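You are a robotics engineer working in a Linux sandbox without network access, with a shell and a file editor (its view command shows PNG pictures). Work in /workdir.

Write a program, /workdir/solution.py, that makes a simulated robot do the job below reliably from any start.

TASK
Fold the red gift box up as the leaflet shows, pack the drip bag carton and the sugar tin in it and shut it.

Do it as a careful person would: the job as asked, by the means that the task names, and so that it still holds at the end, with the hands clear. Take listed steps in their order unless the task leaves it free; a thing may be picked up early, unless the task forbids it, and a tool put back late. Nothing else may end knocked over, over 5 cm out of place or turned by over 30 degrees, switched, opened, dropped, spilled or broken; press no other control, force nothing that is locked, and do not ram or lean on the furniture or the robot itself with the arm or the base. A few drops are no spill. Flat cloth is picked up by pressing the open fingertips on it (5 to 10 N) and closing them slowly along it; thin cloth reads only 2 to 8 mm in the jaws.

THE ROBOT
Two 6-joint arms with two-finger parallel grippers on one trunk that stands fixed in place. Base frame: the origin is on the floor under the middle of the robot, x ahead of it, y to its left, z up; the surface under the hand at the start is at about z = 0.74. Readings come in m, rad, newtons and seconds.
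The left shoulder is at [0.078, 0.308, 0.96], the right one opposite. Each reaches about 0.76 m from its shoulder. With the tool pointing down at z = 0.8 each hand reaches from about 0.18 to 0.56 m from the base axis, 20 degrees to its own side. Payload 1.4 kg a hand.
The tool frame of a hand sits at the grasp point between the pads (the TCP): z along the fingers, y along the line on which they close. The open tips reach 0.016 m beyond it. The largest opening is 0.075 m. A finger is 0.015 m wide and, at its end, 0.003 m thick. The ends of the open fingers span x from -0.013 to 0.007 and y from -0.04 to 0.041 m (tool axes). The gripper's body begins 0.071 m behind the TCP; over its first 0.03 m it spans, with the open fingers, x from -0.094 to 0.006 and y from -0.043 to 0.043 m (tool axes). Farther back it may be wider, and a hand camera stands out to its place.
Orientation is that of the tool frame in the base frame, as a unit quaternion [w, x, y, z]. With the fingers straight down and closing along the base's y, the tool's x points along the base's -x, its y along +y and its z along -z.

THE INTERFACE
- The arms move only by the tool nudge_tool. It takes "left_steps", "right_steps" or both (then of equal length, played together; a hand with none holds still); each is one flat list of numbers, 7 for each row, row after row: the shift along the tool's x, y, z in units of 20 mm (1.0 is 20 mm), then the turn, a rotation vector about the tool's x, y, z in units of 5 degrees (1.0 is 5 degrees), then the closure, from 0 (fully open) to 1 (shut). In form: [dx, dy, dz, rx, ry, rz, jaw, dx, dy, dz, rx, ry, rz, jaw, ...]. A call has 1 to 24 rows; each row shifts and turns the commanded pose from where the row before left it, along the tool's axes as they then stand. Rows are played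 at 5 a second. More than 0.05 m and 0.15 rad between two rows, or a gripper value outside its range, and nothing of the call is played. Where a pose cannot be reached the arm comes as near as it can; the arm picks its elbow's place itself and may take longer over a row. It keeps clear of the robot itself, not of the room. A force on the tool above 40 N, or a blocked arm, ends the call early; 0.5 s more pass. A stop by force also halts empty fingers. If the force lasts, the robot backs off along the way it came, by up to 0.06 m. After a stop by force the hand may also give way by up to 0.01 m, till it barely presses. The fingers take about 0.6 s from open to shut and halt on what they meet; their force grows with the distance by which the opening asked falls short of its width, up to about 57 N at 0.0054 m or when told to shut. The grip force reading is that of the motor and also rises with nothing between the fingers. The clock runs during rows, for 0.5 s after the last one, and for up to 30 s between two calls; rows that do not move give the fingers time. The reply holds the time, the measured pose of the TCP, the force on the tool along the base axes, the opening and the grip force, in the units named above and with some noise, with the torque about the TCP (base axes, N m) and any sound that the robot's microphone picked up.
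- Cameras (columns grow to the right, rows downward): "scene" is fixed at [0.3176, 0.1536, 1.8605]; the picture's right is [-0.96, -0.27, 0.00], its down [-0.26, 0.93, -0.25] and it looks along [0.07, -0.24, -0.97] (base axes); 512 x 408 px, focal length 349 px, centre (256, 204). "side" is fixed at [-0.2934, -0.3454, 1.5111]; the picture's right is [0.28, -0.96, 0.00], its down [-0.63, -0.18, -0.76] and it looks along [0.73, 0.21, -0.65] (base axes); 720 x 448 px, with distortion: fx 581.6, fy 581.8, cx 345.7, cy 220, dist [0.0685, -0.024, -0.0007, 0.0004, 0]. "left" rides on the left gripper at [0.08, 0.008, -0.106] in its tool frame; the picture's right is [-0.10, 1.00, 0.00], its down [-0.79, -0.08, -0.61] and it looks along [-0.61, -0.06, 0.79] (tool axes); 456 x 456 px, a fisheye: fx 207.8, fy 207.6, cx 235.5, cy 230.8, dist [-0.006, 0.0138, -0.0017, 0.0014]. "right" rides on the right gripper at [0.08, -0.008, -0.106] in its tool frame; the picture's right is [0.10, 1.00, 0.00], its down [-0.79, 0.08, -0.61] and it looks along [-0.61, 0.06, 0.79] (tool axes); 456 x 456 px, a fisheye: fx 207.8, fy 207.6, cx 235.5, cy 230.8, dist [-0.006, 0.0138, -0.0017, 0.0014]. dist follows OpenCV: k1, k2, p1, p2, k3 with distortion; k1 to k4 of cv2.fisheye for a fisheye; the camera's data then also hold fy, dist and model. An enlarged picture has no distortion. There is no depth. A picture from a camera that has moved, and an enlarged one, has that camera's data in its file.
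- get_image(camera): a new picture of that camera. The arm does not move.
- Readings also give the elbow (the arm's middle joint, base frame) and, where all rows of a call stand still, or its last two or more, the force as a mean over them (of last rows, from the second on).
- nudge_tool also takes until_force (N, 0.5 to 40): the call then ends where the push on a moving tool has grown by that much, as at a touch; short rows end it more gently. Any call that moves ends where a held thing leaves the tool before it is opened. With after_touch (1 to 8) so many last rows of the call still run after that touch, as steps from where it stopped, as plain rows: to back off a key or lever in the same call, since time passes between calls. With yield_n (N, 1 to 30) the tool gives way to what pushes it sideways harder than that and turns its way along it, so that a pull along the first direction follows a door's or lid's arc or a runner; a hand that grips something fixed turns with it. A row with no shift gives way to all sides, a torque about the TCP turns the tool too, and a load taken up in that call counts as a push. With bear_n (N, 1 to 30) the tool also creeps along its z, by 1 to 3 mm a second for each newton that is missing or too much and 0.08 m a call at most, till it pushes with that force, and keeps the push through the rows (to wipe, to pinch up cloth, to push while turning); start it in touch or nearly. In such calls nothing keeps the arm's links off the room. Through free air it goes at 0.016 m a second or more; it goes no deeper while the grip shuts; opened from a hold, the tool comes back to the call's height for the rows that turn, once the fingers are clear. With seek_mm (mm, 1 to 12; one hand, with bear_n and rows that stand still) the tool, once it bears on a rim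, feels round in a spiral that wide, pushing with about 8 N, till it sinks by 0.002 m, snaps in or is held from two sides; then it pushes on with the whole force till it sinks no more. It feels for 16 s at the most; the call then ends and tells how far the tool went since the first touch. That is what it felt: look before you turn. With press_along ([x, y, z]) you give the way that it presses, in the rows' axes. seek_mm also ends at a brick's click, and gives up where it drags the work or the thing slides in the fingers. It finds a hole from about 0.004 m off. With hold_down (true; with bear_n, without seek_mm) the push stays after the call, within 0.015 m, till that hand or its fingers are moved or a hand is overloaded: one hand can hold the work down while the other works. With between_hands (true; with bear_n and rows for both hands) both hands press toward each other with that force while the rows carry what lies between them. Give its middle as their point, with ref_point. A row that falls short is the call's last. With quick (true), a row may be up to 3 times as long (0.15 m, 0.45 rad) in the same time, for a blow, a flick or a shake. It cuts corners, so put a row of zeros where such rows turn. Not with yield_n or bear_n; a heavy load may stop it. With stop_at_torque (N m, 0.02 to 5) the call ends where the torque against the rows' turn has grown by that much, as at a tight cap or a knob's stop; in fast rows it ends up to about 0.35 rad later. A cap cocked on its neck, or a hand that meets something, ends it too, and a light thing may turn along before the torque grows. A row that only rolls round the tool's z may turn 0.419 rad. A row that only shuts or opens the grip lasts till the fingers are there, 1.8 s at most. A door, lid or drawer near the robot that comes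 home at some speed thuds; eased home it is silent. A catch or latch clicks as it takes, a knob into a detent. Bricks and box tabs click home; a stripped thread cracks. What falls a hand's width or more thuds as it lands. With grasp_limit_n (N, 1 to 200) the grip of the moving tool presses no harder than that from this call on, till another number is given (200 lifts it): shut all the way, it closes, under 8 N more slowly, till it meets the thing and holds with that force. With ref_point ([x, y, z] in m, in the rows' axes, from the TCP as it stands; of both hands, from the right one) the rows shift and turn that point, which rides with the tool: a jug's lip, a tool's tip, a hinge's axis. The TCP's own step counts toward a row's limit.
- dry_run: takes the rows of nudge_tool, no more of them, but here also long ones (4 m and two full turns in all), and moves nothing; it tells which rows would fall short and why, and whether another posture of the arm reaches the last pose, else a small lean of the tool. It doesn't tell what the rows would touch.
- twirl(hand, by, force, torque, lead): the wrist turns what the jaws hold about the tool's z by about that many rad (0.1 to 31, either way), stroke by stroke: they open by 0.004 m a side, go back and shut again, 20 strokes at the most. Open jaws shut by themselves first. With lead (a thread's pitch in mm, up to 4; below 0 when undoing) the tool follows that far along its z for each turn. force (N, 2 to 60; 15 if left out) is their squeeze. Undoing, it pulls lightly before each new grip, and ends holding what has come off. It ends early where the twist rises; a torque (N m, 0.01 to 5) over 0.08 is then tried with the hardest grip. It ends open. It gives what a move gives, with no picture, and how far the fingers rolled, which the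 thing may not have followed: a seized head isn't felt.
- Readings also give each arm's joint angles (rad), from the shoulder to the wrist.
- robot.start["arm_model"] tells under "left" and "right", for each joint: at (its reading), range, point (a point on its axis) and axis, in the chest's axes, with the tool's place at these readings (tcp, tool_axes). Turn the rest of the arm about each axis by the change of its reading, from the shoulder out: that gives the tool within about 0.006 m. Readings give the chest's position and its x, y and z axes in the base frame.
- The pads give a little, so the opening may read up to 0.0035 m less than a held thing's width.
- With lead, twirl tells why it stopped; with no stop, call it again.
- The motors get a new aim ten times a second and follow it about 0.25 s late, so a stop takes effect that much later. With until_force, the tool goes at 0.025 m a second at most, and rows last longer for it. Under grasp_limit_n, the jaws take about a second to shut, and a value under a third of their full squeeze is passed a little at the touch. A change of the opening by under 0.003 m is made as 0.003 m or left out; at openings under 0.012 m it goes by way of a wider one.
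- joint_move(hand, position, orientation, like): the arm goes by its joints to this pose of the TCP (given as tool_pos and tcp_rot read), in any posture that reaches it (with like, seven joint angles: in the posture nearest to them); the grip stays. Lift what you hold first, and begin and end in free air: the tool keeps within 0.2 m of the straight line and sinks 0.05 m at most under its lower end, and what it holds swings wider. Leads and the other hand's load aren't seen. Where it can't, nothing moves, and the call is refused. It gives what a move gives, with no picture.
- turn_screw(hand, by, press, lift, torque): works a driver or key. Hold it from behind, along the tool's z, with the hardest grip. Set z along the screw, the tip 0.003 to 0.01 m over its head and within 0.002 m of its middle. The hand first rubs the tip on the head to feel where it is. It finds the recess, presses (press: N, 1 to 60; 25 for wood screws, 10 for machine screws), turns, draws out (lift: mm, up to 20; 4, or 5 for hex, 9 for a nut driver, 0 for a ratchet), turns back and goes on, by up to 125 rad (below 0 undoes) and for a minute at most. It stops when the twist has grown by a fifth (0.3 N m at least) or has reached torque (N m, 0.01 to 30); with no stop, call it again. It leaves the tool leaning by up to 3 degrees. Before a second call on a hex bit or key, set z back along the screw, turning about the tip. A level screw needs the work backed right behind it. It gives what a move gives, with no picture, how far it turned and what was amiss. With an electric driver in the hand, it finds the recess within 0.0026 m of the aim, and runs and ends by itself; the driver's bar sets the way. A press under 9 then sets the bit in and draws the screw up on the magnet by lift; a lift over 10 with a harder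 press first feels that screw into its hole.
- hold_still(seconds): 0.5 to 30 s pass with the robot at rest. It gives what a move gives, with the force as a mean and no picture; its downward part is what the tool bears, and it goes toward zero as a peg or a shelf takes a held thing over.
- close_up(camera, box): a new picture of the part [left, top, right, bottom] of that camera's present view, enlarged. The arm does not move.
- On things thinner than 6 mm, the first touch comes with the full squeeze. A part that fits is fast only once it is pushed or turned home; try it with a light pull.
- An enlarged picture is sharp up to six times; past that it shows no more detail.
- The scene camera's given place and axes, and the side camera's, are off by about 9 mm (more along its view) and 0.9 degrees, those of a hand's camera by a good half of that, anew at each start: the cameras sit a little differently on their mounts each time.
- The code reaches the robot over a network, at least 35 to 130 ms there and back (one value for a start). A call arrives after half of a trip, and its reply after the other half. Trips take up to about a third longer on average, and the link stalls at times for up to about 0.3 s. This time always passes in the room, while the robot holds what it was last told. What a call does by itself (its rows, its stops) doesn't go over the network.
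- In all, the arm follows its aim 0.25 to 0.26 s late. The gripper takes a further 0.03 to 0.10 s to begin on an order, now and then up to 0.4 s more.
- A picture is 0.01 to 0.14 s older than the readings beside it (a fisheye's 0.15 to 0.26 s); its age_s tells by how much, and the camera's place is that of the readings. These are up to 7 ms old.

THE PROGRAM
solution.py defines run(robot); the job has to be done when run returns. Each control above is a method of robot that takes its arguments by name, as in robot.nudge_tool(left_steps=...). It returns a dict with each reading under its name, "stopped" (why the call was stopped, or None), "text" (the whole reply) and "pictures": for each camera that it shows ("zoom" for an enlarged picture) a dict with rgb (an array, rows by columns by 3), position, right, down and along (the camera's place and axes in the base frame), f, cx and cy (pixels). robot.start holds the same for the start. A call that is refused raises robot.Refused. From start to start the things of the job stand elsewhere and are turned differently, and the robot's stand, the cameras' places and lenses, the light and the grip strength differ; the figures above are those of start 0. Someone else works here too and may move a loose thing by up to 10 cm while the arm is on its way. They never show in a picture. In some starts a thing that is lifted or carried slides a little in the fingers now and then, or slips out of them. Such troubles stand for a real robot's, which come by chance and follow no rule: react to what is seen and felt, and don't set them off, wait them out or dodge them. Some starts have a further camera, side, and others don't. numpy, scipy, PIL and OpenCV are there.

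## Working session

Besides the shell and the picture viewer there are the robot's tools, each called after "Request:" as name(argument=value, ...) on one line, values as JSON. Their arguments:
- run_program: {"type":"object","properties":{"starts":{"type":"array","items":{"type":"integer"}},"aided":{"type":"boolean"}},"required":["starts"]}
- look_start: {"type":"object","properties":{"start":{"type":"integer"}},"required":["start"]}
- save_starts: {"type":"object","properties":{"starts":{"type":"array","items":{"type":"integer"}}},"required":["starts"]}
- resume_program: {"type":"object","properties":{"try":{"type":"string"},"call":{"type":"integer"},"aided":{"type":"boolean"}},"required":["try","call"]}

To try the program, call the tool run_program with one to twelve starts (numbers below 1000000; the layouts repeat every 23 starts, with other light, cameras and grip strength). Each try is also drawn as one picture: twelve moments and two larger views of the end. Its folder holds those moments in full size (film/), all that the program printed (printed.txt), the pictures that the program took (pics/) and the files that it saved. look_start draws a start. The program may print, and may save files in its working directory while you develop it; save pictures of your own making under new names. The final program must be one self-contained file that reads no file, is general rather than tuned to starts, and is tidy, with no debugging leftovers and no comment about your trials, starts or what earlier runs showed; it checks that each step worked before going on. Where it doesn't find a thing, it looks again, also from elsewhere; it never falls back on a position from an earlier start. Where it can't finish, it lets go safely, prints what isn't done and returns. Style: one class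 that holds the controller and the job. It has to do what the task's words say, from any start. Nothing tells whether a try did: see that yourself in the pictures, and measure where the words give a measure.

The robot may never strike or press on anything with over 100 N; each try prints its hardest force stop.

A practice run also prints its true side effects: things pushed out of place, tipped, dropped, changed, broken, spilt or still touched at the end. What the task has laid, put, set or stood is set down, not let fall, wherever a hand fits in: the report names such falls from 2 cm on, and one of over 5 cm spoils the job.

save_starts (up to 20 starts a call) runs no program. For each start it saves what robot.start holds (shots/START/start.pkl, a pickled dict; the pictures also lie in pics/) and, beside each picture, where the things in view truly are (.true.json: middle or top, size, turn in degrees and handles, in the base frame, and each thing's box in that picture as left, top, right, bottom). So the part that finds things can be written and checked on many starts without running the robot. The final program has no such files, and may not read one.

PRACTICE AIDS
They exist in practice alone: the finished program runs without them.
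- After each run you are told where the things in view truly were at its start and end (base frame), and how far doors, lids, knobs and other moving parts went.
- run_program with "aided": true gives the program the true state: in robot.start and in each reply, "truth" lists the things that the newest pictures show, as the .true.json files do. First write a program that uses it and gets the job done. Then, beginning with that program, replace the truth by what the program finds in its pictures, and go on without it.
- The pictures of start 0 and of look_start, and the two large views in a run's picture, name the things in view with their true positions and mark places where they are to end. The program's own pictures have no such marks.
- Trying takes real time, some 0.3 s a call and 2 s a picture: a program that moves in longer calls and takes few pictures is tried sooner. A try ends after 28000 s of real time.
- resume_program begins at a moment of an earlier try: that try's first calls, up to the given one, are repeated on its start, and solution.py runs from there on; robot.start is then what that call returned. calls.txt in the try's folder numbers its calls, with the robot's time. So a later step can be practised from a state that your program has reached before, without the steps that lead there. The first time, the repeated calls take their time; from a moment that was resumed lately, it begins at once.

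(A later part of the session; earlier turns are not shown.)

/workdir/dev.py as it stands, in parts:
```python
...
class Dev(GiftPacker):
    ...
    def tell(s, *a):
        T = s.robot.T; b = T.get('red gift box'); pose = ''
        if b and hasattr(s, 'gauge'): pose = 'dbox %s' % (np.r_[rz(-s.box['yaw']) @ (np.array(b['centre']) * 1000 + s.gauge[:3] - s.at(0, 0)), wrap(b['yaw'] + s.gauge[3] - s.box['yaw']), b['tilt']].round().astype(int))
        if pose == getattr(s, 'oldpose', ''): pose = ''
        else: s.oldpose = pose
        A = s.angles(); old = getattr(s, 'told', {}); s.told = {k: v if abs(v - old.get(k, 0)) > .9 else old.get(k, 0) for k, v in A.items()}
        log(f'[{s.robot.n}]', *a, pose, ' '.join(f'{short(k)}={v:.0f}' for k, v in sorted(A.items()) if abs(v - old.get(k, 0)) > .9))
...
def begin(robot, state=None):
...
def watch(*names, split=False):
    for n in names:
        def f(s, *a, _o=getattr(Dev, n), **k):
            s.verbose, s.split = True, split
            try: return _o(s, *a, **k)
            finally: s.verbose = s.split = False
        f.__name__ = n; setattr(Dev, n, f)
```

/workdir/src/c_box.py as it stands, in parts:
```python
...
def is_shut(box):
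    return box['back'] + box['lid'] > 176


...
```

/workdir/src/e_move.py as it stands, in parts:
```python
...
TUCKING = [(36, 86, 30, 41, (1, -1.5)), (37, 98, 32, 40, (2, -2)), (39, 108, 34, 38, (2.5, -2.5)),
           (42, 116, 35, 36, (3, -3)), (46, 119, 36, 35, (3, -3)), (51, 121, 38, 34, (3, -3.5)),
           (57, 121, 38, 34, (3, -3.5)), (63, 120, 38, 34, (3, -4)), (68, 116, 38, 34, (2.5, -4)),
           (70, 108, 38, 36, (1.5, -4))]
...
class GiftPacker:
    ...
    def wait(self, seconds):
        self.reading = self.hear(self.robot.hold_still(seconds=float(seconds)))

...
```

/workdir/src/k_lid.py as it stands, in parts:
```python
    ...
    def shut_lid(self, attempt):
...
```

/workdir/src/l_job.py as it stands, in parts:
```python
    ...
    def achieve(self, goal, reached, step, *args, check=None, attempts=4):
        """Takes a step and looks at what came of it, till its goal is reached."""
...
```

```bash
cd /workdir && ./LL 106 164
```

```text
>> shut_lid 
r [0 -25 144] e[3 1 1] F[0 -1 -1] o41 back=91 lid=37 tuck=70
r [0 -23 135] e[4 1 3] F[0 1 -2] o41 dbox [0 3 0 0 0] lid=39 tuck=81
r [-3 -21 125] e[5 -1 -2] F[0 1 -2] o41 dbox [0 4 0 0 0] lid=43 tuck=96
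r [-5 -19 121] e[6 -2 -4] F[0 2 -2] o38 dbox [-2 5 0 0 0] lid=45 tuck=104
r [-6 -17 116] e[7 -2 -5] F[0 2 -2] o35 dbox [-1 4 0 0 0] lid=44 tuck=116
r [-6 -18 111] e[7 1 -4] F[0 1 -2] o35 dbox [0 3 0 0 0] tuck=121
r [-7 -22 103] e[8 3 -3] F[0 0 -2] o33 lid=49 tuck=126
r [-7 -26 94] e[9 7 0] F[0 0 -2] o33 dbox [-1 3 0 0 0] lid=53
r [-8 -32 83] e[10 7 -1] F[0 0 -3] o33 dbox [0 3 0 0 0] lid=64 tuck=122
r [-10 -37 78] e[10 7 -3] F[1 -1 -2] o33 dbox [-1 3 0 0 0] lid=71 tuck=118
r [-10 -40 77] e[10 2 -7] F[1 -2 -1] o36 dbox [0 2 0 0 0] lid=75 tuck=101
r [0 -39 75] e[6 -2 -5] F[1 -2 1] o44 
r [0 -43 74] e[6 0 -2] F[0 -1 -1] o44 lid=76 tuck=100
r [0 -46 69] e[5 1 -2] F[0 -1 -1] o44 lid=82 tuck=96
r [0 -47 62] e[6 2 -3] F[0 -1 -2] o44 lid=89 tuck=91
r [0 -47 59] e[6 2 -2] F[0 0 -11] o44 lid=91 tuck=88
dwell 
r [28 -54 140] e[4 0 -1] F[0 0 0] o44 
 LOOK back=94/91 lid=85/91
end dbox [0 1 0 0 0] 
```

```bash
cd /workdir && cat > main8.tmp <<'E'
watch('shut_lid')
def main(robot):
    s=begin(robot,'103_start164/c624'); T=list(TUCKING)
    def step(attempt):
        TUCKING[:]=[(l,t if attempt else min(t,85),a,o if attempt else 42,f) for l,t,a,o,f in T]; s.shut_lid(attempt)
    step.__name__='shut_lid'
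    s.achieve('shutting the lid', lambda: is_shut(s.box), step, attempts=3); s.wait(30); s.tell('end')
E
./mk - < main8.tmp
```

```text
(no output)
```

Request:
resume_program(try="103_start164", call=624, aided=true)

```text
start 164: the program ran to its end; ended at 1837 s after 132 calls; force stops 0; side effects: none; picture: runs/107_start164/film.png
truly, at the start (base frame, m): red gift box middle [0.42, 0.067, 0.749], turned -150.0 degrees; drip bag carton middle [0.504, 0.302, 0.757], turned -64.0 degrees; red gift box inside top [0.422, 0.063, 0.751], turned -150.0 degrees; sugar tin middle [0.289, -0.351, 0.757], turned 56.0 degrees; red gift box right back ear middle [0.362, -0.061, 0.749], turned to 0.0 degrees (shut 90.0, open 0.0); red gift box right lid wing middle [0.412, -0.129, 0.749], turned to 0.0 degrees (shut 90.0, open 0.0); red gift box right wall top middle [0.284, -0.01, 0.749], turned to 0.0 degrees (shut 90.0, open 0.0); red gift box right inner wall middle [0.256, -0.026, 0.749], turned to 0.0 degrees (shut 90.0, open 0.0); red gift box right outer wall middle [0.313, 0.006, 0.749], turned to -0.0 degrees (shut 90.0, open 0.0); red gift box back wall middle [0.461, -0.006, 0.749], turned to -0.0 degrees (shut 90.0, open 0.0); red gift box lid middle [0.502, -0.077, 0.749], turned to -0.0 degrees (shut 90.0, open 0.0); red gift box right front ear middle [0.281, 0.082, 0.749], turned to -0.0 degrees (shut 90.0, open 0.0); red gift box tuck flap middle [0.54, -0.145, 0.749], turned to -0.0 degrees (shut 90.0, open 0.0); red gift box front wall middle [0.379, 0.139, 0.749], turned to 0.0 degrees (shut 90.0, open 0.0); red gift box left lid wing middle [0.592, -0.026, 0.749], turned to 0.0 degrees (shut 90.0, open 0.0); red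 gift box left back ear middle [0.559, 0.052, 0.749], turned to 0.0 degrees (shut 90.0, open 0.0)
truly, at the end (base frame, m): red gift box middle [0.433, 0.009, 0.749], turned -86.0 degrees; drip bag carton middle [0.433, 0.012, 0.76], turned -87.0 degrees; red gift box inside top [0.437, 0.009, 0.751], turned -86.0 degrees; sugar tin middle [0.435, 0.007, 0.778], turned -86.0 degrees; red gift box left wall top middle [0.426, 0.099, 0.808], turned to 92.5 degrees (shut 90.0, open 0.0); red gift box left lid wing middle [0.424, 0.089, 0.821], turned to 92.6 degrees (shut 90.0, open 0.0); red gift box right wall top middle [0.44, -0.081, 0.808], turned to 93.5 degrees (shut 90.0, open 0.0); red gift box right lid wing middle [0.436, -0.073, 0.821], turned to 91.0 degrees (shut 90.0, open 0.0); red gift box left outer wall middle [0.426, 0.102, 0.779], turned to 89.5 degrees (shut 90.0, open 0.0); red gift box left inner wall middle [0.426, 0.095, 0.779], turned to 86.8 degrees (shut 90.0, open 0.0); red gift box right outer wall middle [0.44, -0.085, 0.779], turned to 89.6 degrees (shut 90.0, open 0.0); red gift box right inner wall middle [0.44, -0.077, 0.779], turned to 85.8 degrees (shut 90.0, open 0.0); red gift box tuck flap middle [0.375, 0.004, 0.863], turned to 47.0 degrees (shut 90.0, open 0.0); leaflet middle [0.755, -0.335, 0.88], turned -97.0 degrees; red gift box lid middle [0.443, 0.009, 0.838], turned to 53.7 degrees (shut 90.0, open 0.0)
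truly, parts that move: red gift box right back ear turns from 90 (shut) to 0 (open) degrees: 0 at the start, 0 to 0 on the way, 0 at the end; red gift box right lid wing turns from 90 (shut) to 0 (open) degrees: 0 at the start, 0 to 91.1 on the way, 91 at the end; red gift box right wall top turns from 90 (shut) to 0 (open) degrees: 0 at the start, 0 to 93.6 on the way, 93.5 at the end; red gift box right inner wall turns from 90 (shut) to 0 (open) degrees: 0 at the start, 0 to 85.8 on the way, 85.8 at the end; red gift box right outer wall turns from 90 (shut) to 0 (open) degrees: -0 at the start, -0 to 89.6 on the way, 89.6 at the end; red gift box back wall turns from 90 (shut) to 0 (open) degrees: -0 at the start, -0 to 91.3 on the way, 91.2 at the end; red gift box lid turns from 90 (shut) to 0 (open) degrees: -0 at the start, -0.3 to 86.8 on the way, 53.7 at the end; red gift box right front ear turns from 90 (shut) to 0 (open) degrees: -0 at the start, -0 to -0 on the way, -0 at the end
```

```bash
cd /workdir && ./LL 107 164 | tail -n +17
```

```text
r [0 -47 59] e[2 -1 3] F[-1 1 -13] o45 front=90 lid=86 tuck=39
dwell 
r [28 -54 140] e[4 0 -1] F[0 0 0] o45 dbox [0 3 0 0 0] lid=54 tuck=46
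dbox [0 1 0 0 0] 
>> shut_lid 1
r [0 -42 115] e[1 -1 -2] F[1 -1 2] o42 dbox [0 3 0 0 0] lid=58 tuck=58
l [1 63 49] e[0 -12 -6] F[0 -1 1] o0 dbox [0 1 0 0 0] 
r [0 -35 113] e[0 0 0] F[1 0 1] o42 dbox [0 2 0 0 0] lid=60 tuck=65
r [0 -30 109] e[3 -3 -3] F[1 1 1] o39 dbox [1 5 0 1 0] back=90 lid=62 tuck=75
r [-2 -23 108] e[3 -5 -3] F[0 3 0] o39 dbox [1 3 4 0 4] lid=66 tuck=85
r [-3 -18 106] e[2 -5 -1] F[0 4 0] o37 dbox [-1 2 9 0 9] lid=70 tuck=91
r [-2 -16 105] e[2 -10 -5] F[0 5 -1] o34 dbox [-2 4 5 0 5] 
r [-2 -13 102] e[1 -17 -6] F[0 7 -1] o34 dbox [-2 3 3 -1 3] 
r [-1 -13 96] e[-3 -21 -7] F[0 9 -2] o34 dbox [-3 5 0 -2 0] 
r [1 -15 89] e[0 -27 -18] F[1 7 -3] o34 dbox [0 2 0 1 0] back=91 lid=78 tuck=84
r [1 -18 89] e[2 -26 -21] F[1 5 -2] o34 dbox [1 2 0 1 0] 
r [0 -22 87] e[4 -24 -22] F[1 4 -2] o36 dbox [0 0 0 2 0] lid=80 tuck=81
r [0 -39 75] e[10 -14 -15] F[0 1 0] o43 dbox [1 -10 0 4 0] lid=82 tuck=75
r [0 -43 74] e[9 -13 -10] F[0 1 0] o43 dbox [2 -14 0 4 0] lid=83 tuck=61
r [0 -46 69] e[9 -9 -7] F[0 0 -1] o43 dbox [2 -16 0 4 0] lid=85 tuck=56
r [0 -47 62] e[7 -7 1] F[-1 1 -5] o43 tuck=51
r [0 -47 59] e[7 -7 3] F[-2 2 -15] o43 lid=86 tuck=42
dwell tuck=40
r [28 -54 140] e[2 0 -1] F[0 0 0] o43 lid=54 tuck=46
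dbox [0 0 0 0 0] 
>> shut_lid 2
r [0 -42 115] e[2 -1 -1] F[1 -1 1] o42 dbox [0 3 0 0 0] lid=58 tuck=58
l [0 61 48] e[1 -10 -1] F[0 -1 1] o0 dbox [0 0 0 0 0] 
r [0 -35 113] e[1 -2 0] F[1 0 1] o43 dbox [0 2 0 0 0] lid=59 tuck=65
r [-1 -29 109] e[3 -4 -2] F[1 2 0] o40 dbox [0 5 0 0 0] lid=62 tuck=76
r [-2 -23 107] e[3 -8 -4] F[0 3 0] o37 dbox [-1 6 1 0 0] back=90 lid=64 tuck=84
r [-3 -16 107] e[5 -7 -1] F[0 5 -1] o37 dbox [0 2 7 0 7] lid=68 tuck=93
r [-4 -14 105] e[4 -9 -2] F[-1 6 -2] o35 dbox [-2 5 5 -1 6] 
r [-4 -13 100] e[1 -16 -8] F[0 6 -1] o35 dbox [-3 8 0 -3 0] 
r [-3 -13 97] e[1 -20 -8] F[-1 9 -2] o35 dbox [-2 5 0 -1 0] lid=69
r [-2 -15 90] e[4 -27 -20] F[0 7 -4] o35 dbox [0 2 0 1 0] back=91 lid=78 tuck=84
r [-2 -18 89] e[3 -28 -20] F[0 7 -4] o24 dbox [0 3 0 1 0] lid=80 tuck=80
r [-3 -22 87] e[7 -27 -23] F[1 4 -3] o37 dbox [-1 -2 0 1 0] lid=82 tuck=76
r [0 -39 75] e[10 -17 -15] F[0 1 0] o45 dbox [1 -12 0 3 0] tuck=72
r [0 -43 74] e[9 -14 -10] F[0 1 -1] o45 dbox [1 -14 0 3 0] tuck=61
r [0 -46 69] e[7 -9 -5] F[0 0 -1] o44 lid=85 tuck=56
r [0 -47 62] e[7 -7 1] F[-1 1 -4] o44 dbox [1 -15 0 3 0] lid=86 tuck=52
r [0 -47 59] e[6 -7 4] F[-1 1 -15] o44 tuck=43
dwell lid=87 tuck=42
r [28 -54 140] e[3 -1 0] F[0 0 0] o44 lid=54 tuck=47
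Traceback (most recent call last):
 File "solution.py", line 1920, in run
 File "solution.py", line 1938, in main
 File "solution.py", line 1879, in achieve
 File "solution.py", line 1713, in achieve
<run_path>.Trouble: shutting the lid failed 3 times
```

```bash
cd /workdir && cat src/k_*.py
```

```text
    # ------------------------------------------------------------ the lid

    def on_tuck(self, arm, lid, tuck=0., opening=0, away=0., press=0., step=12):
        """A waypoint that has the tuck flap between the fingers, from this arm's side."""
        placed = frames({**self.box, 'lid': lid, 'tuck': tuck})
        R, t = placed['tuck']
        camera, slope = 90 + 90 * arm.sign, self.box['back'] + lid + tuck
        twist = rz(arm.sign * max(0, 108 - slope) * .45)
        turn = rz(self.box['yaw']) @ rx(slope - 90) @ twist @ tool(camera, camera, 63)
        p = R @ [-45 * arm.sign, 238, 0] + t - away * turn[:, 2]
        return way(p, turn, opening, -press * placed['lid'][0][:, 1], step)

    def hold_lid_upright(self, arm):
        """Takes the tuck flap and draws the lid forward by it, while the other hand holds the box down by a corner."""
        other, lid, tuck = self.other(arm), self.box['lid'], self.box['tuck']
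        self.hold_down(other, self.beside(other, 91, -26, 62), self.sided(other, -152, -62, 42), (0, 0, -14), 110)
        entry = self.on_tuck(arm, lid, tuck)
        self.move(arm, *self.reach(arm, entry.p, entry.R, 65, 150))
        self.move(arm, *[self.on_tuck(arm, angle, tuck, gap) for angle, gap in np.linspace((lid, 65), (18, 20), 6)])
        self.box['lid'] = 18
        self.pinch(arm)
        self.move(arm, self.on_tuck(arm, 18, tuck, press=7, step=6))

    def let_lid_go(self, arm, lid, tuck):
        self.move(arm, self.on_tuck(arm, lid, tuck, press=2), way(opening=30, rest=4),
                  self.on_tuck(arm, lid, tuck, 30, 130))
        self.box.update(lid=lid, tuck=tuck)

    def fold_wing(self, attempt, arm):
        def turn(a):
            return self.sided(arm, *[np.interp(a, [0, 130], ends) for ends in ((-100, -150), (-10, -70), (63, 63))])

        name = f'{arm.name} wing'
        self.hold_lid_upright(self.other(arm))
        self.stand_by(arm)
        self.move(arm, *self.reach(arm, self.against(name, -35, 45, 170, turn(0)).p, turn(0)))
        self.overfold(arm, name, 34, 170, turn, start=-10, goal=161 + 2 * attempt, force=2.5, dwell=5, increase=.3)
        self.stand_by(arm, 150)
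        self.let_lid_go(self.other(arm), 5, self.box['tuck'])

    def fold_tuck(self, attempt):
        """Bends the tuck flap little past square, as its spring is what will hold the lid shut."""
        arm = self.left
        self.hold_lid_upright(arm)
        self.move(arm, *[self.on_tuck(arm, 18 - .42 * tuck, tuck, press=6) for tuck in np.linspace(15, 104, 7)])
        self.wait(5)
        self.move(arm, self.on_tuck(arm, -15, 80, press=2))
        self.let_lid_go(arm, -3, 56)

    def on_lid(self, name, radius, lid, tuck, tilt, opening, force=(0, 0), away=0.):
        """A waypoint that has the right hand's lower finger on the tuck flap, or its upper finger on the lid."""
        R = rz(self.box['yaw']) @ rx(tilt) @ tool(0, 0, 20)
        panel, t = frames({**self.box, 'back': 91, 'lid': lid, 'tuck': tuck})[name]
        across = R[:, 1] * np.sign(R[2, 1]) * (opening if name == 'tuck' else -opening) / 2
        p = panel @ (PANELS[name].crease + [0, radius, -HALF - away]) + t
        return way(p + across, R, opening, self.along(0, *force), 6)

    def astride(self, lid, *rest):
        """A waypoint with one finger on the tuck flap and the other level with the lid."""
        normal, hinge = self.along(0, -cos(lid + 1), -sin(lid + 1)), self.on_lid('lid', 0, lid, *rest).p
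        near, far = [(self.on_lid('tuck', radius, lid, *rest).p - hinge) @ normal for radius in (0, 1)]
        return self.on_lid('tuck', min(36, near / (near - far)), lid, *rest)

    def back_box(self, force):
        behind = self.against('back', 90, 48, 0, self.sided(self.left, -70, 12, 48))
        self.move(self.left, *self.reach(self.left, behind.p + self.along(0, 12), behind.R, height=150), behind)
        self.settle(self.left)
        self.move(self.left, way(force=self.along(0, -force)))

    def lead_tuck_in(self, start, tuck):
        """One finger steers the tuck flap in behind the front wall, while its fellow brings the lid down.

        A lid that has been down before is limp: it bears no push from above till the flap is in.
        """
        def steering():
            for lid, flap, tilt, opening, (ahead, down) in TUCKING:
                self.follow_box()
                lid = max(lid, start - 6)
                self.box.update(lid=lid, tuck=flap)
                yield self.astride(lid, flap, tilt, opening, (ahead, 0 if limp and lid < start + 6 else down))

        limp, first = start > 30, np.array([start, tuck, np.interp(start, [0, 35, 50], [12, 27, 30])])
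        above = self.on_lid('tuck', 36, *first, 42, away=20)
        lowering = np.linspace(first + [0, 8, 0], np.maximum(first - [3, 0, 0], [35, 72, 27]), 6)[1:]
        self.move(self.right, *self.reach(self.right, above.p, above.R, 42, 150), self.on_lid('tuck', 36, *first, 42),
                  *[self.on_lid('tuck', 36, *angles, 42, (0, 0 if limp else -1)) for angles in lowering])
        self.box.update(back=91, lid=lowering[-1, 0], tuck=lowering[-1, 1])
        self.back_box(2.8 if limp else 2)
        self.trace(self.right, steering())

    def shut_lid(self, attempt):
        left, right = self.arms
        lid, tuck = self.box['lid'] + self.box['back'] - 91, self.box['tuck']
        if lid > 58 and tuck > 90:
            self.back_box(0)
            above = self.on_lid('lid', 78, lid, tuck, 30, 44, away=15)
            self.move(right, *self.reach(right, above.p, above.R, 44, 150))
        else:
            self.lead_tuck_in(lid, tuck)
        for lid, tilt, force in ((70, 30, 2), (74, 18, 2), (80, 10, 2), (86, 6, 3)):
            self.move(right, self.on_lid('lid', 78, lid, 90, tilt, 44, (0, -force)))
        self.move(left, way(step=4), way(left.p + self.along(0, 15), step=6))
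        self.box.update(lid=90, tuck=90)
        if self.felt(right)[2] > right.p[2] + 12:
            raise Setback('the lid does not go down')
        self.move(right, self.on_lid('lid', 78, 89, 90, 5, 44, (0, -12)))
        self.wait(8)
        self.move(right, *self.rise(right, 140))
```

```bash
cd /workdir && cat src/e_*.py && cat main8.tmp && cat main7.tmp && cat LL && cat mk
```

```text
# Where the hands look at the flat blank from: x, y and z from its middle, and the hand's turn as tool() takes it.
FIRST_STATIONS = [(0, 100, 160, 150, 140, 12), (50, -20, 110, 200, 140, 30), (-20, 0, 90, 90, 190, 25),
                  (-30, 90, 80, 200, 60, 35)]
SECOND_STATIONS = [(60, 120, 110, 110, 80, 30), (0, -40, 70, 180, 100, 50), (-40, 130, 60, 220, 140, 10),
                   (-30, -20, 110, 130, 120, 5), (10, 80, 70, 180, 180, 30)]
# How a wall is nudged in (1) or out (-1): how far from its crease and its middle, and the hand's turn.
NUDGES = {('back', 1): (37, 80, -95, 8, 63), ('back', -1): (50, 45, -120, -70, 35),
          ('front', 1): (48, 65, 10, -45, 27), ('front', -1): (50, 45, -150, 30, 25)}
# How the tuck flap is led in: angles of the lid and the flap, the hand's tilt and opening, and its push along Y and Z.
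TUCKING = [(36, 86, 30, 41, (1, -1.5)), (37, 98, 32, 40, (2, -2)), (39, 108, 34, 38, (2.5, -2.5)),
           (42, 116, 35, 36, (3, -3)), (46, 119, 36, 35, (3, -3)), (51, 121, 38, 34, (3, -3.5)),
           (57, 121, 38, 34, (3, -3.5)), (63, 120, 38, 34, (3, -4)), (68, 116, 38, 34, (2.5, -4)),
           (70, 108, 38, 36, (1.5, -4))]
HOVERS = [(270, 450, 1000), (380, 330, 950), (300, 180, 985)]


class Trouble(Exception):
    """The job cannot go on."""


class Setback(Exception):
    """A step has failed and may be tried again."""


def between(start, end, least=1):
    """Aims (place, turn, opening) that lead from one to another in steps that a row can take."""
    shift, turn = end[0] - start[0], rotvec(start[1].T @ end[1])
    count = max(least, int(max(norm(shift) / 48, norm(turn) / .145)) + 1)
    return [(start[0] + share * shift, start[1] @ rot(share * turn), end[2])
            for share in np.arange(1, count + 1) / count]


def level(tracks):
    """Makes the hands' lists of aims equally long."""
    length = max(len(aims) for _, aims in tracks)
    return [(arm, aims + aims[-1:] * (length - len(aims))) for arm, aims in tracks]


def way(p=None, R=None, opening=None, force=NONE, step=30., rest=0):
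    """A waypoint of the fingertips: the force they are to exert there, the mm a row, and rows of rest after it."""
    return SimpleNamespace(p=p, R=R, opening=opening, force=np.asarray(force, float), step=step, rest=rest)


class GiftPacker:
    def __init__(self, robot):
        self.robot = robot
        self.reading, self.clicked = robot.start, False
        self.left, self.right = self.arms = [self.make_arm('left', 1), self.make_arm('right', -1)]
        self.scene = make_view(robot.start['pictures']['scene'])
        self.scene_errors = np.zeros(6)
        self.box = dict(dict.fromkeys(PANELS, 0.), z=741.5)
        self.sessions, self.places, self.latched = [], {}, set()
        self.nudge_aims, self.nudged = {(wall, face): 87 - 2 * face for wall, face in NUDGES}, {}
        self.table = self.bare_table = self.obstacles = None
        self.home = self.sideways = self.fore = self.hind = self.seen = None

    def make_arm(self, name, sign):
        start = self.robot.start
        model, chest = start['arm_model'][name], np.array(start['chest position'])
        turn = from_axes(*model['tool_axes'])
        low, high = np.array(model['range'])[JOINTS].T
        arm = SimpleNamespace(
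            name=name, sign=sign, zero=np.array(model['at'])[JOINTS], low=low, high=high, turn=turn,
            points=(np.array(model['point'])[JOINTS] + chest) * 1000, axes=unit(np.array(model['axis'])[JOINTS]),
            tip=(np.array(model['tcp']) + chest) * 1000 + turn @ TIP, errors=np.zeros(len(ERROR_SPREAD)),
            opening=WIDE, sightings=[])
        self.adopt_reading(arm)
        tcp, R = self.read_pose(arm)
        view = make_view(start['pictures'][name])
        arm.camera, arm.view = (R.T @ (view.p - tcp) - TIP, R.T @ view.R), view
        return arm

    # ------------------------------------------------------------ moving

    def other(self, arm):
        return self.right if arm is self.left else self.left

    def hear(self, reply):
        self.clicked |= 'click' in str(reply.get('heard'))
        return reply

    def joints(self, arm):
        return np.array(self.reading[f'{arm.name}_joint angles'])[JOINTS]

    def gap(self, arm):
        return self.reading[f'{arm.name}_opening'] * 1000

    def read_pose(self, arm):
        R = Rotation.from_quat(np.roll(self.reading[f'{arm.name}_tcp_rot'], -1)).as_matrix()
        return np.array(self.reading[f'{arm.name}_tool_pos']) * 1000, R

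    def command_reading(self, arm):
        """Commands the pose that is read, so that the pose from which the next rows count is known."""
        try:
            self.hear(self.robot.joint_move(hand=arm.name, position=list(self.reading[f'{arm.name}_tool_pos']),
                                            orientation=list(self.reading[f'{arm.name}_tcp_rot']),
                                            like=list(self.reading[f'{arm.name}_joint angles'])))
        except self.robot.Refused as refusal:
            print(f'{arm.name} hand: {refusal}')
        arm.sent = (*self.read_pose(arm), arm.opening)
        return arm.sent

    def adopt_reading(self, arm):
        arm.aim = self.command_reading(arm)
        arm.order, arm.lag, arm.force = self.joints(arm), np.zeros(6), NONE
        arm.q = arm.order + arm.errors[:6]
        arm.p, arm.R = true_pose(arm, arm.order, arm.errors)

    def push(self, arm):
        """The force that the fingertips exert, from how far the soft joints are held off their orders."""
        q = self.joints(arm)
        A = levers(arm, q) / (STIFFNESS * FRICTION)[:, None]
        return np.linalg.lstsq(A, (arm.order - arm.lag - q) / FRICTION, rcond=None)[0]

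    def links(self, arm, force=NONE):
        q = self.joints(arm)
        return q + slack(arm, q, arm.lag, force)

    def felt(self, arm):
        """Where the fingertips truly are."""
        return true_pose(arm, self.links(arm, self.push(arm)), arm.errors)[0]

    def plan(self, arm, point):
        """The aims for one waypoint. Turns are made joint by joint, so that the wrist stays within its range."""
        p0, R0, q0, force0, opening0 = arm.p, arm.R, arm.q, arm.force, arm.opening
        p1 = p0 if point.p is None else np.asarray(point.p, float)
        R1 = R0 if point.R is None else point.R
        opening1 = opening0 if point.opening is None else point.opening
        turn = rotvec(R1 @ R0.T)
        far = norm(turn) > .8
        q1 = solve(arm, p1, R1)[0] if far else q0
        sweep = abs(q1 - q0).sum() if far else norm(turn)
        count = int(max(norm(p1 - p0) / point.step, sweep / min(.12, point.step / 100),
                        norm(point.force - force0) * 3 / point.step)) + 1
        aims = []
        for share in np.arange(1, count + 1) / count:
            if far and share < 1:
                R = true_pose(arm, q0 + share * (q1 - q0) - arm.errors[:6], arm.errors)[1]
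            else:
                R = rot(turn * share) @ R0
            arm.p, arm.R, arm.force = p0 + share * (p1 - p0), R, force0 + share * (point.force - force0)
            arm.opening = opening0 + share * (opening1 - opening0)
            aims += self.order(arm)
        return aims + aims[-1:] * point.rest

    def order(self, arm):
        """Aims for the arm's new target, which is set off by what its force and the joints' friction will take."""
        q = solve(arm, arm.p, arm.R, arm.q)[0]
        arm.lag, arm.q = np.clip(arm.lag + 2 * (q - arm.q), -FRICTION, FRICTION), q
        motors = q - arm.errors[:6] - slack(arm, q, arm.lag, arm.force)
        arm.order = np.clip(motors + arm.lag + levers(arm, q) @ arm.force / STIFFNESS, arm.low, arm.high)
        tip, R = chain(arm, arm.order)[:2]
        before, arm.aim = arm.aim, (tip - R @ TIP, R, arm.opening)
        return between(before, arm.aim)

    def rows(self, arm, aims):
        rows = []
        for aim in aims:
            (p0, R0, _), (p1, R1, opening), arm.sent = arm.sent, aim, aim
            rows += [*(p1 - p0) @ R0 / 20, *np.degrees(rotvec(R0.T @ R1)) / 5, np.clip(1 - opening / WIDE, 0, 1)]
        return [float(value) for value in rows]

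    def play(self, tracks, **options):
        """Plays the aims of one hand or both.

        A call that ends early resets the commands of both arms. After a mere slip, a row that fell a little
        short or a single jolt on the resting hand, the hands go on from where they are.
        """
        tracks, breaks = level(tracks), 0
        while tracks[0][1]:
            steps = {f'{arm.name}_steps': self.rows(arm, aims[:24]) for arm, aims in tracks}
            self.reading = self.hear(self.robot.nudge_tool(**steps, **options))
            short = re.search(r'out of reach.*', self.reading['text'])
            why = self.reading['stopped'] or (short and short[0])
            if not why:
                tracks = [(arm, aims[24:]) for arm, aims in tracks]
                continue
            breaks += 1
            jolt = len(tracks) == 1 and f'{self.other(tracks[0][0]).name} hand' in why
            if breaks > 4 or not (jolt or re.search('left the tool|out of reach', why)):
                for arm in self.arms:
                    self.adopt_reading(arm)
                raise Setback(why)
            row = re.search(r'row (\d+)', why)
            rest = {arm.name: aims[int(row[1]) + 1 if row else 1:] for arm, aims in tracks}
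            ahead = [rest.get(arm.name) or [arm.aim] for arm in self.arms]
            tracks = level([(arm, between(self.command_reading(arm), aims[0], 4) + aims[1:])
                            for arm, aims in zip(self.arms, ahead)])

    def move(self, arm, *points, **options):
        self.play([(arm, [aim for point in points for aim in self.plan(arm, point)])], **options)

    def move_both(self, *pairs):
        """Moves the hands in step through pairs of waypoints, the left hand's first."""
        tracks = [(arm, []) for arm in self.arms]
        for pair in pairs:
            tracks = level([(arm, aims + self.plan(arm, point)) for (arm, aims), point in zip(tracks, pair)])
        self.play(tracks)

    def trace(self, arm, points):
        """Takes a hand through waypoints one by one, each set off by what it fell short of those before."""
        off = NONE
        for point in points:
            self.move(arm, way(point.p + off, point.R, point.opening, point.force, point.step))
            off = np.clip(off + .7 * (point.p - self.felt(arm)), -12, 12)

    def settle(self, arm):
        self.trace(arm, [way(arm.p, step=3)] * 3)

    def wait(self, seconds):
        self.reading = self.hear(self.robot.hold_still(seconds=float(seconds)))

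    def rise(self, arm, height):
        """Waypoints that draw a hand back along its fingers, then up to this height over the table."""
        top = self.box['z'] + height
        back = arm.p - arm.R[:, 2] * np.clip(top - arm.p[2], 0, 85)
        return [way(step=15), way(back, step=20), way([*back[:2], max(top, back[2])])]

    def over(self, arm, p, R, opening, height):
        """Waypoints to above a place, crossing at this height over the table."""
        return self.rise(arm, height) + [way([*p[:2], max(p[2], self.box['z'] + height)], R, opening, step=40)]

    def reach(self, arm, p, R, opening=0, height=85):
        """Waypoints that bring the fingertips to a place, at last along the fingers."""
        before = p - 80 * R[:, 2]
        return self.over(arm, before, R, opening, height) + [way(before), way(p, step=15)]

    def park(self, *arms):
        """Takes hands to beside the work, from where their cameras overlook it."""
        for arm in arms:
            place = np.array([340, 395 * arm.sign, 965.])
            if norm(arm.p - place) > 1:
                self.move(arm, *self.over(arm, place, tool(170 * arm.sign, 124 * arm.sign, 41), WIDE, 120))

    def hover(self, x, y, z):
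        for arm in self.arms:
            self.move(arm, *self.over(arm, np.array([x, y * arm.sign, z], float), tool(180), WIDE, 200))

    def at(self, x, y, z=0., box=None):
        """A point of the box frame in the base frame."""
        box = box or self.box
        return rz(box['yaw']) @ [x, y, z] + [box['x'], box['y'], box['z']]

    def along(self, x, y, z=0.):
        return rz(self.box['yaw']) @ [x, y, z]

    def in_box_frame(self, p):
        return (p - self.at(0, 0)) @ rz(self.box['yaw'])

    def hand(self, camera, toward=0., lean=0.):
        """A turn of the hand, by azimuths in the box frame."""
        return rz(self.box['yaw']) @ tool(camera, toward, lean)
watch('shut_lid')
def main(robot):
    s=begin(robot,'103_start164/c624'); T=list(TUCKING)
    def step(attempt):
        TUCKING[:]=[(l,t if attempt else min(t,85),a,o if attempt else 42,f) for l,t,a,o,f in T]; s.shut_lid(attempt)
    step.__name__='shut_lid'
    s.achieve('shutting the lid', lambda: is_shut(s.box), step, attempts=3); s.wait(30); s.tell('end')
watch('shut_lid')
def main(robot):
    s=begin(robot); s.work(); s.tell('END t=%.0f real %.0f'%(s.reading['t'],time.time()-T0))
#!/bin/bash
# ./LL RUN START: lid log
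sed -n '/>> shut_lid/,$p' /workdir/runs/$1_start$2/log.txt | sed 's/  */ /g; s/\[ /[/g' | grep -v 'IK MISS' | grep -vE '\] l .*o0 ?$' | sed 's/^\[[0-9]*\] //' | cut -c1-110
#!/bin/bash
# ./mk -> final solution; ./mk - <<E (dev main) -> dev solution
cd /workdir
if [ -z "$1" ]; then cat src/*.py > solution.py; else cat src/*.py dev.py > solution.py; cat "$1" >> solution.py; fi
python -m py_compile solution.py
```

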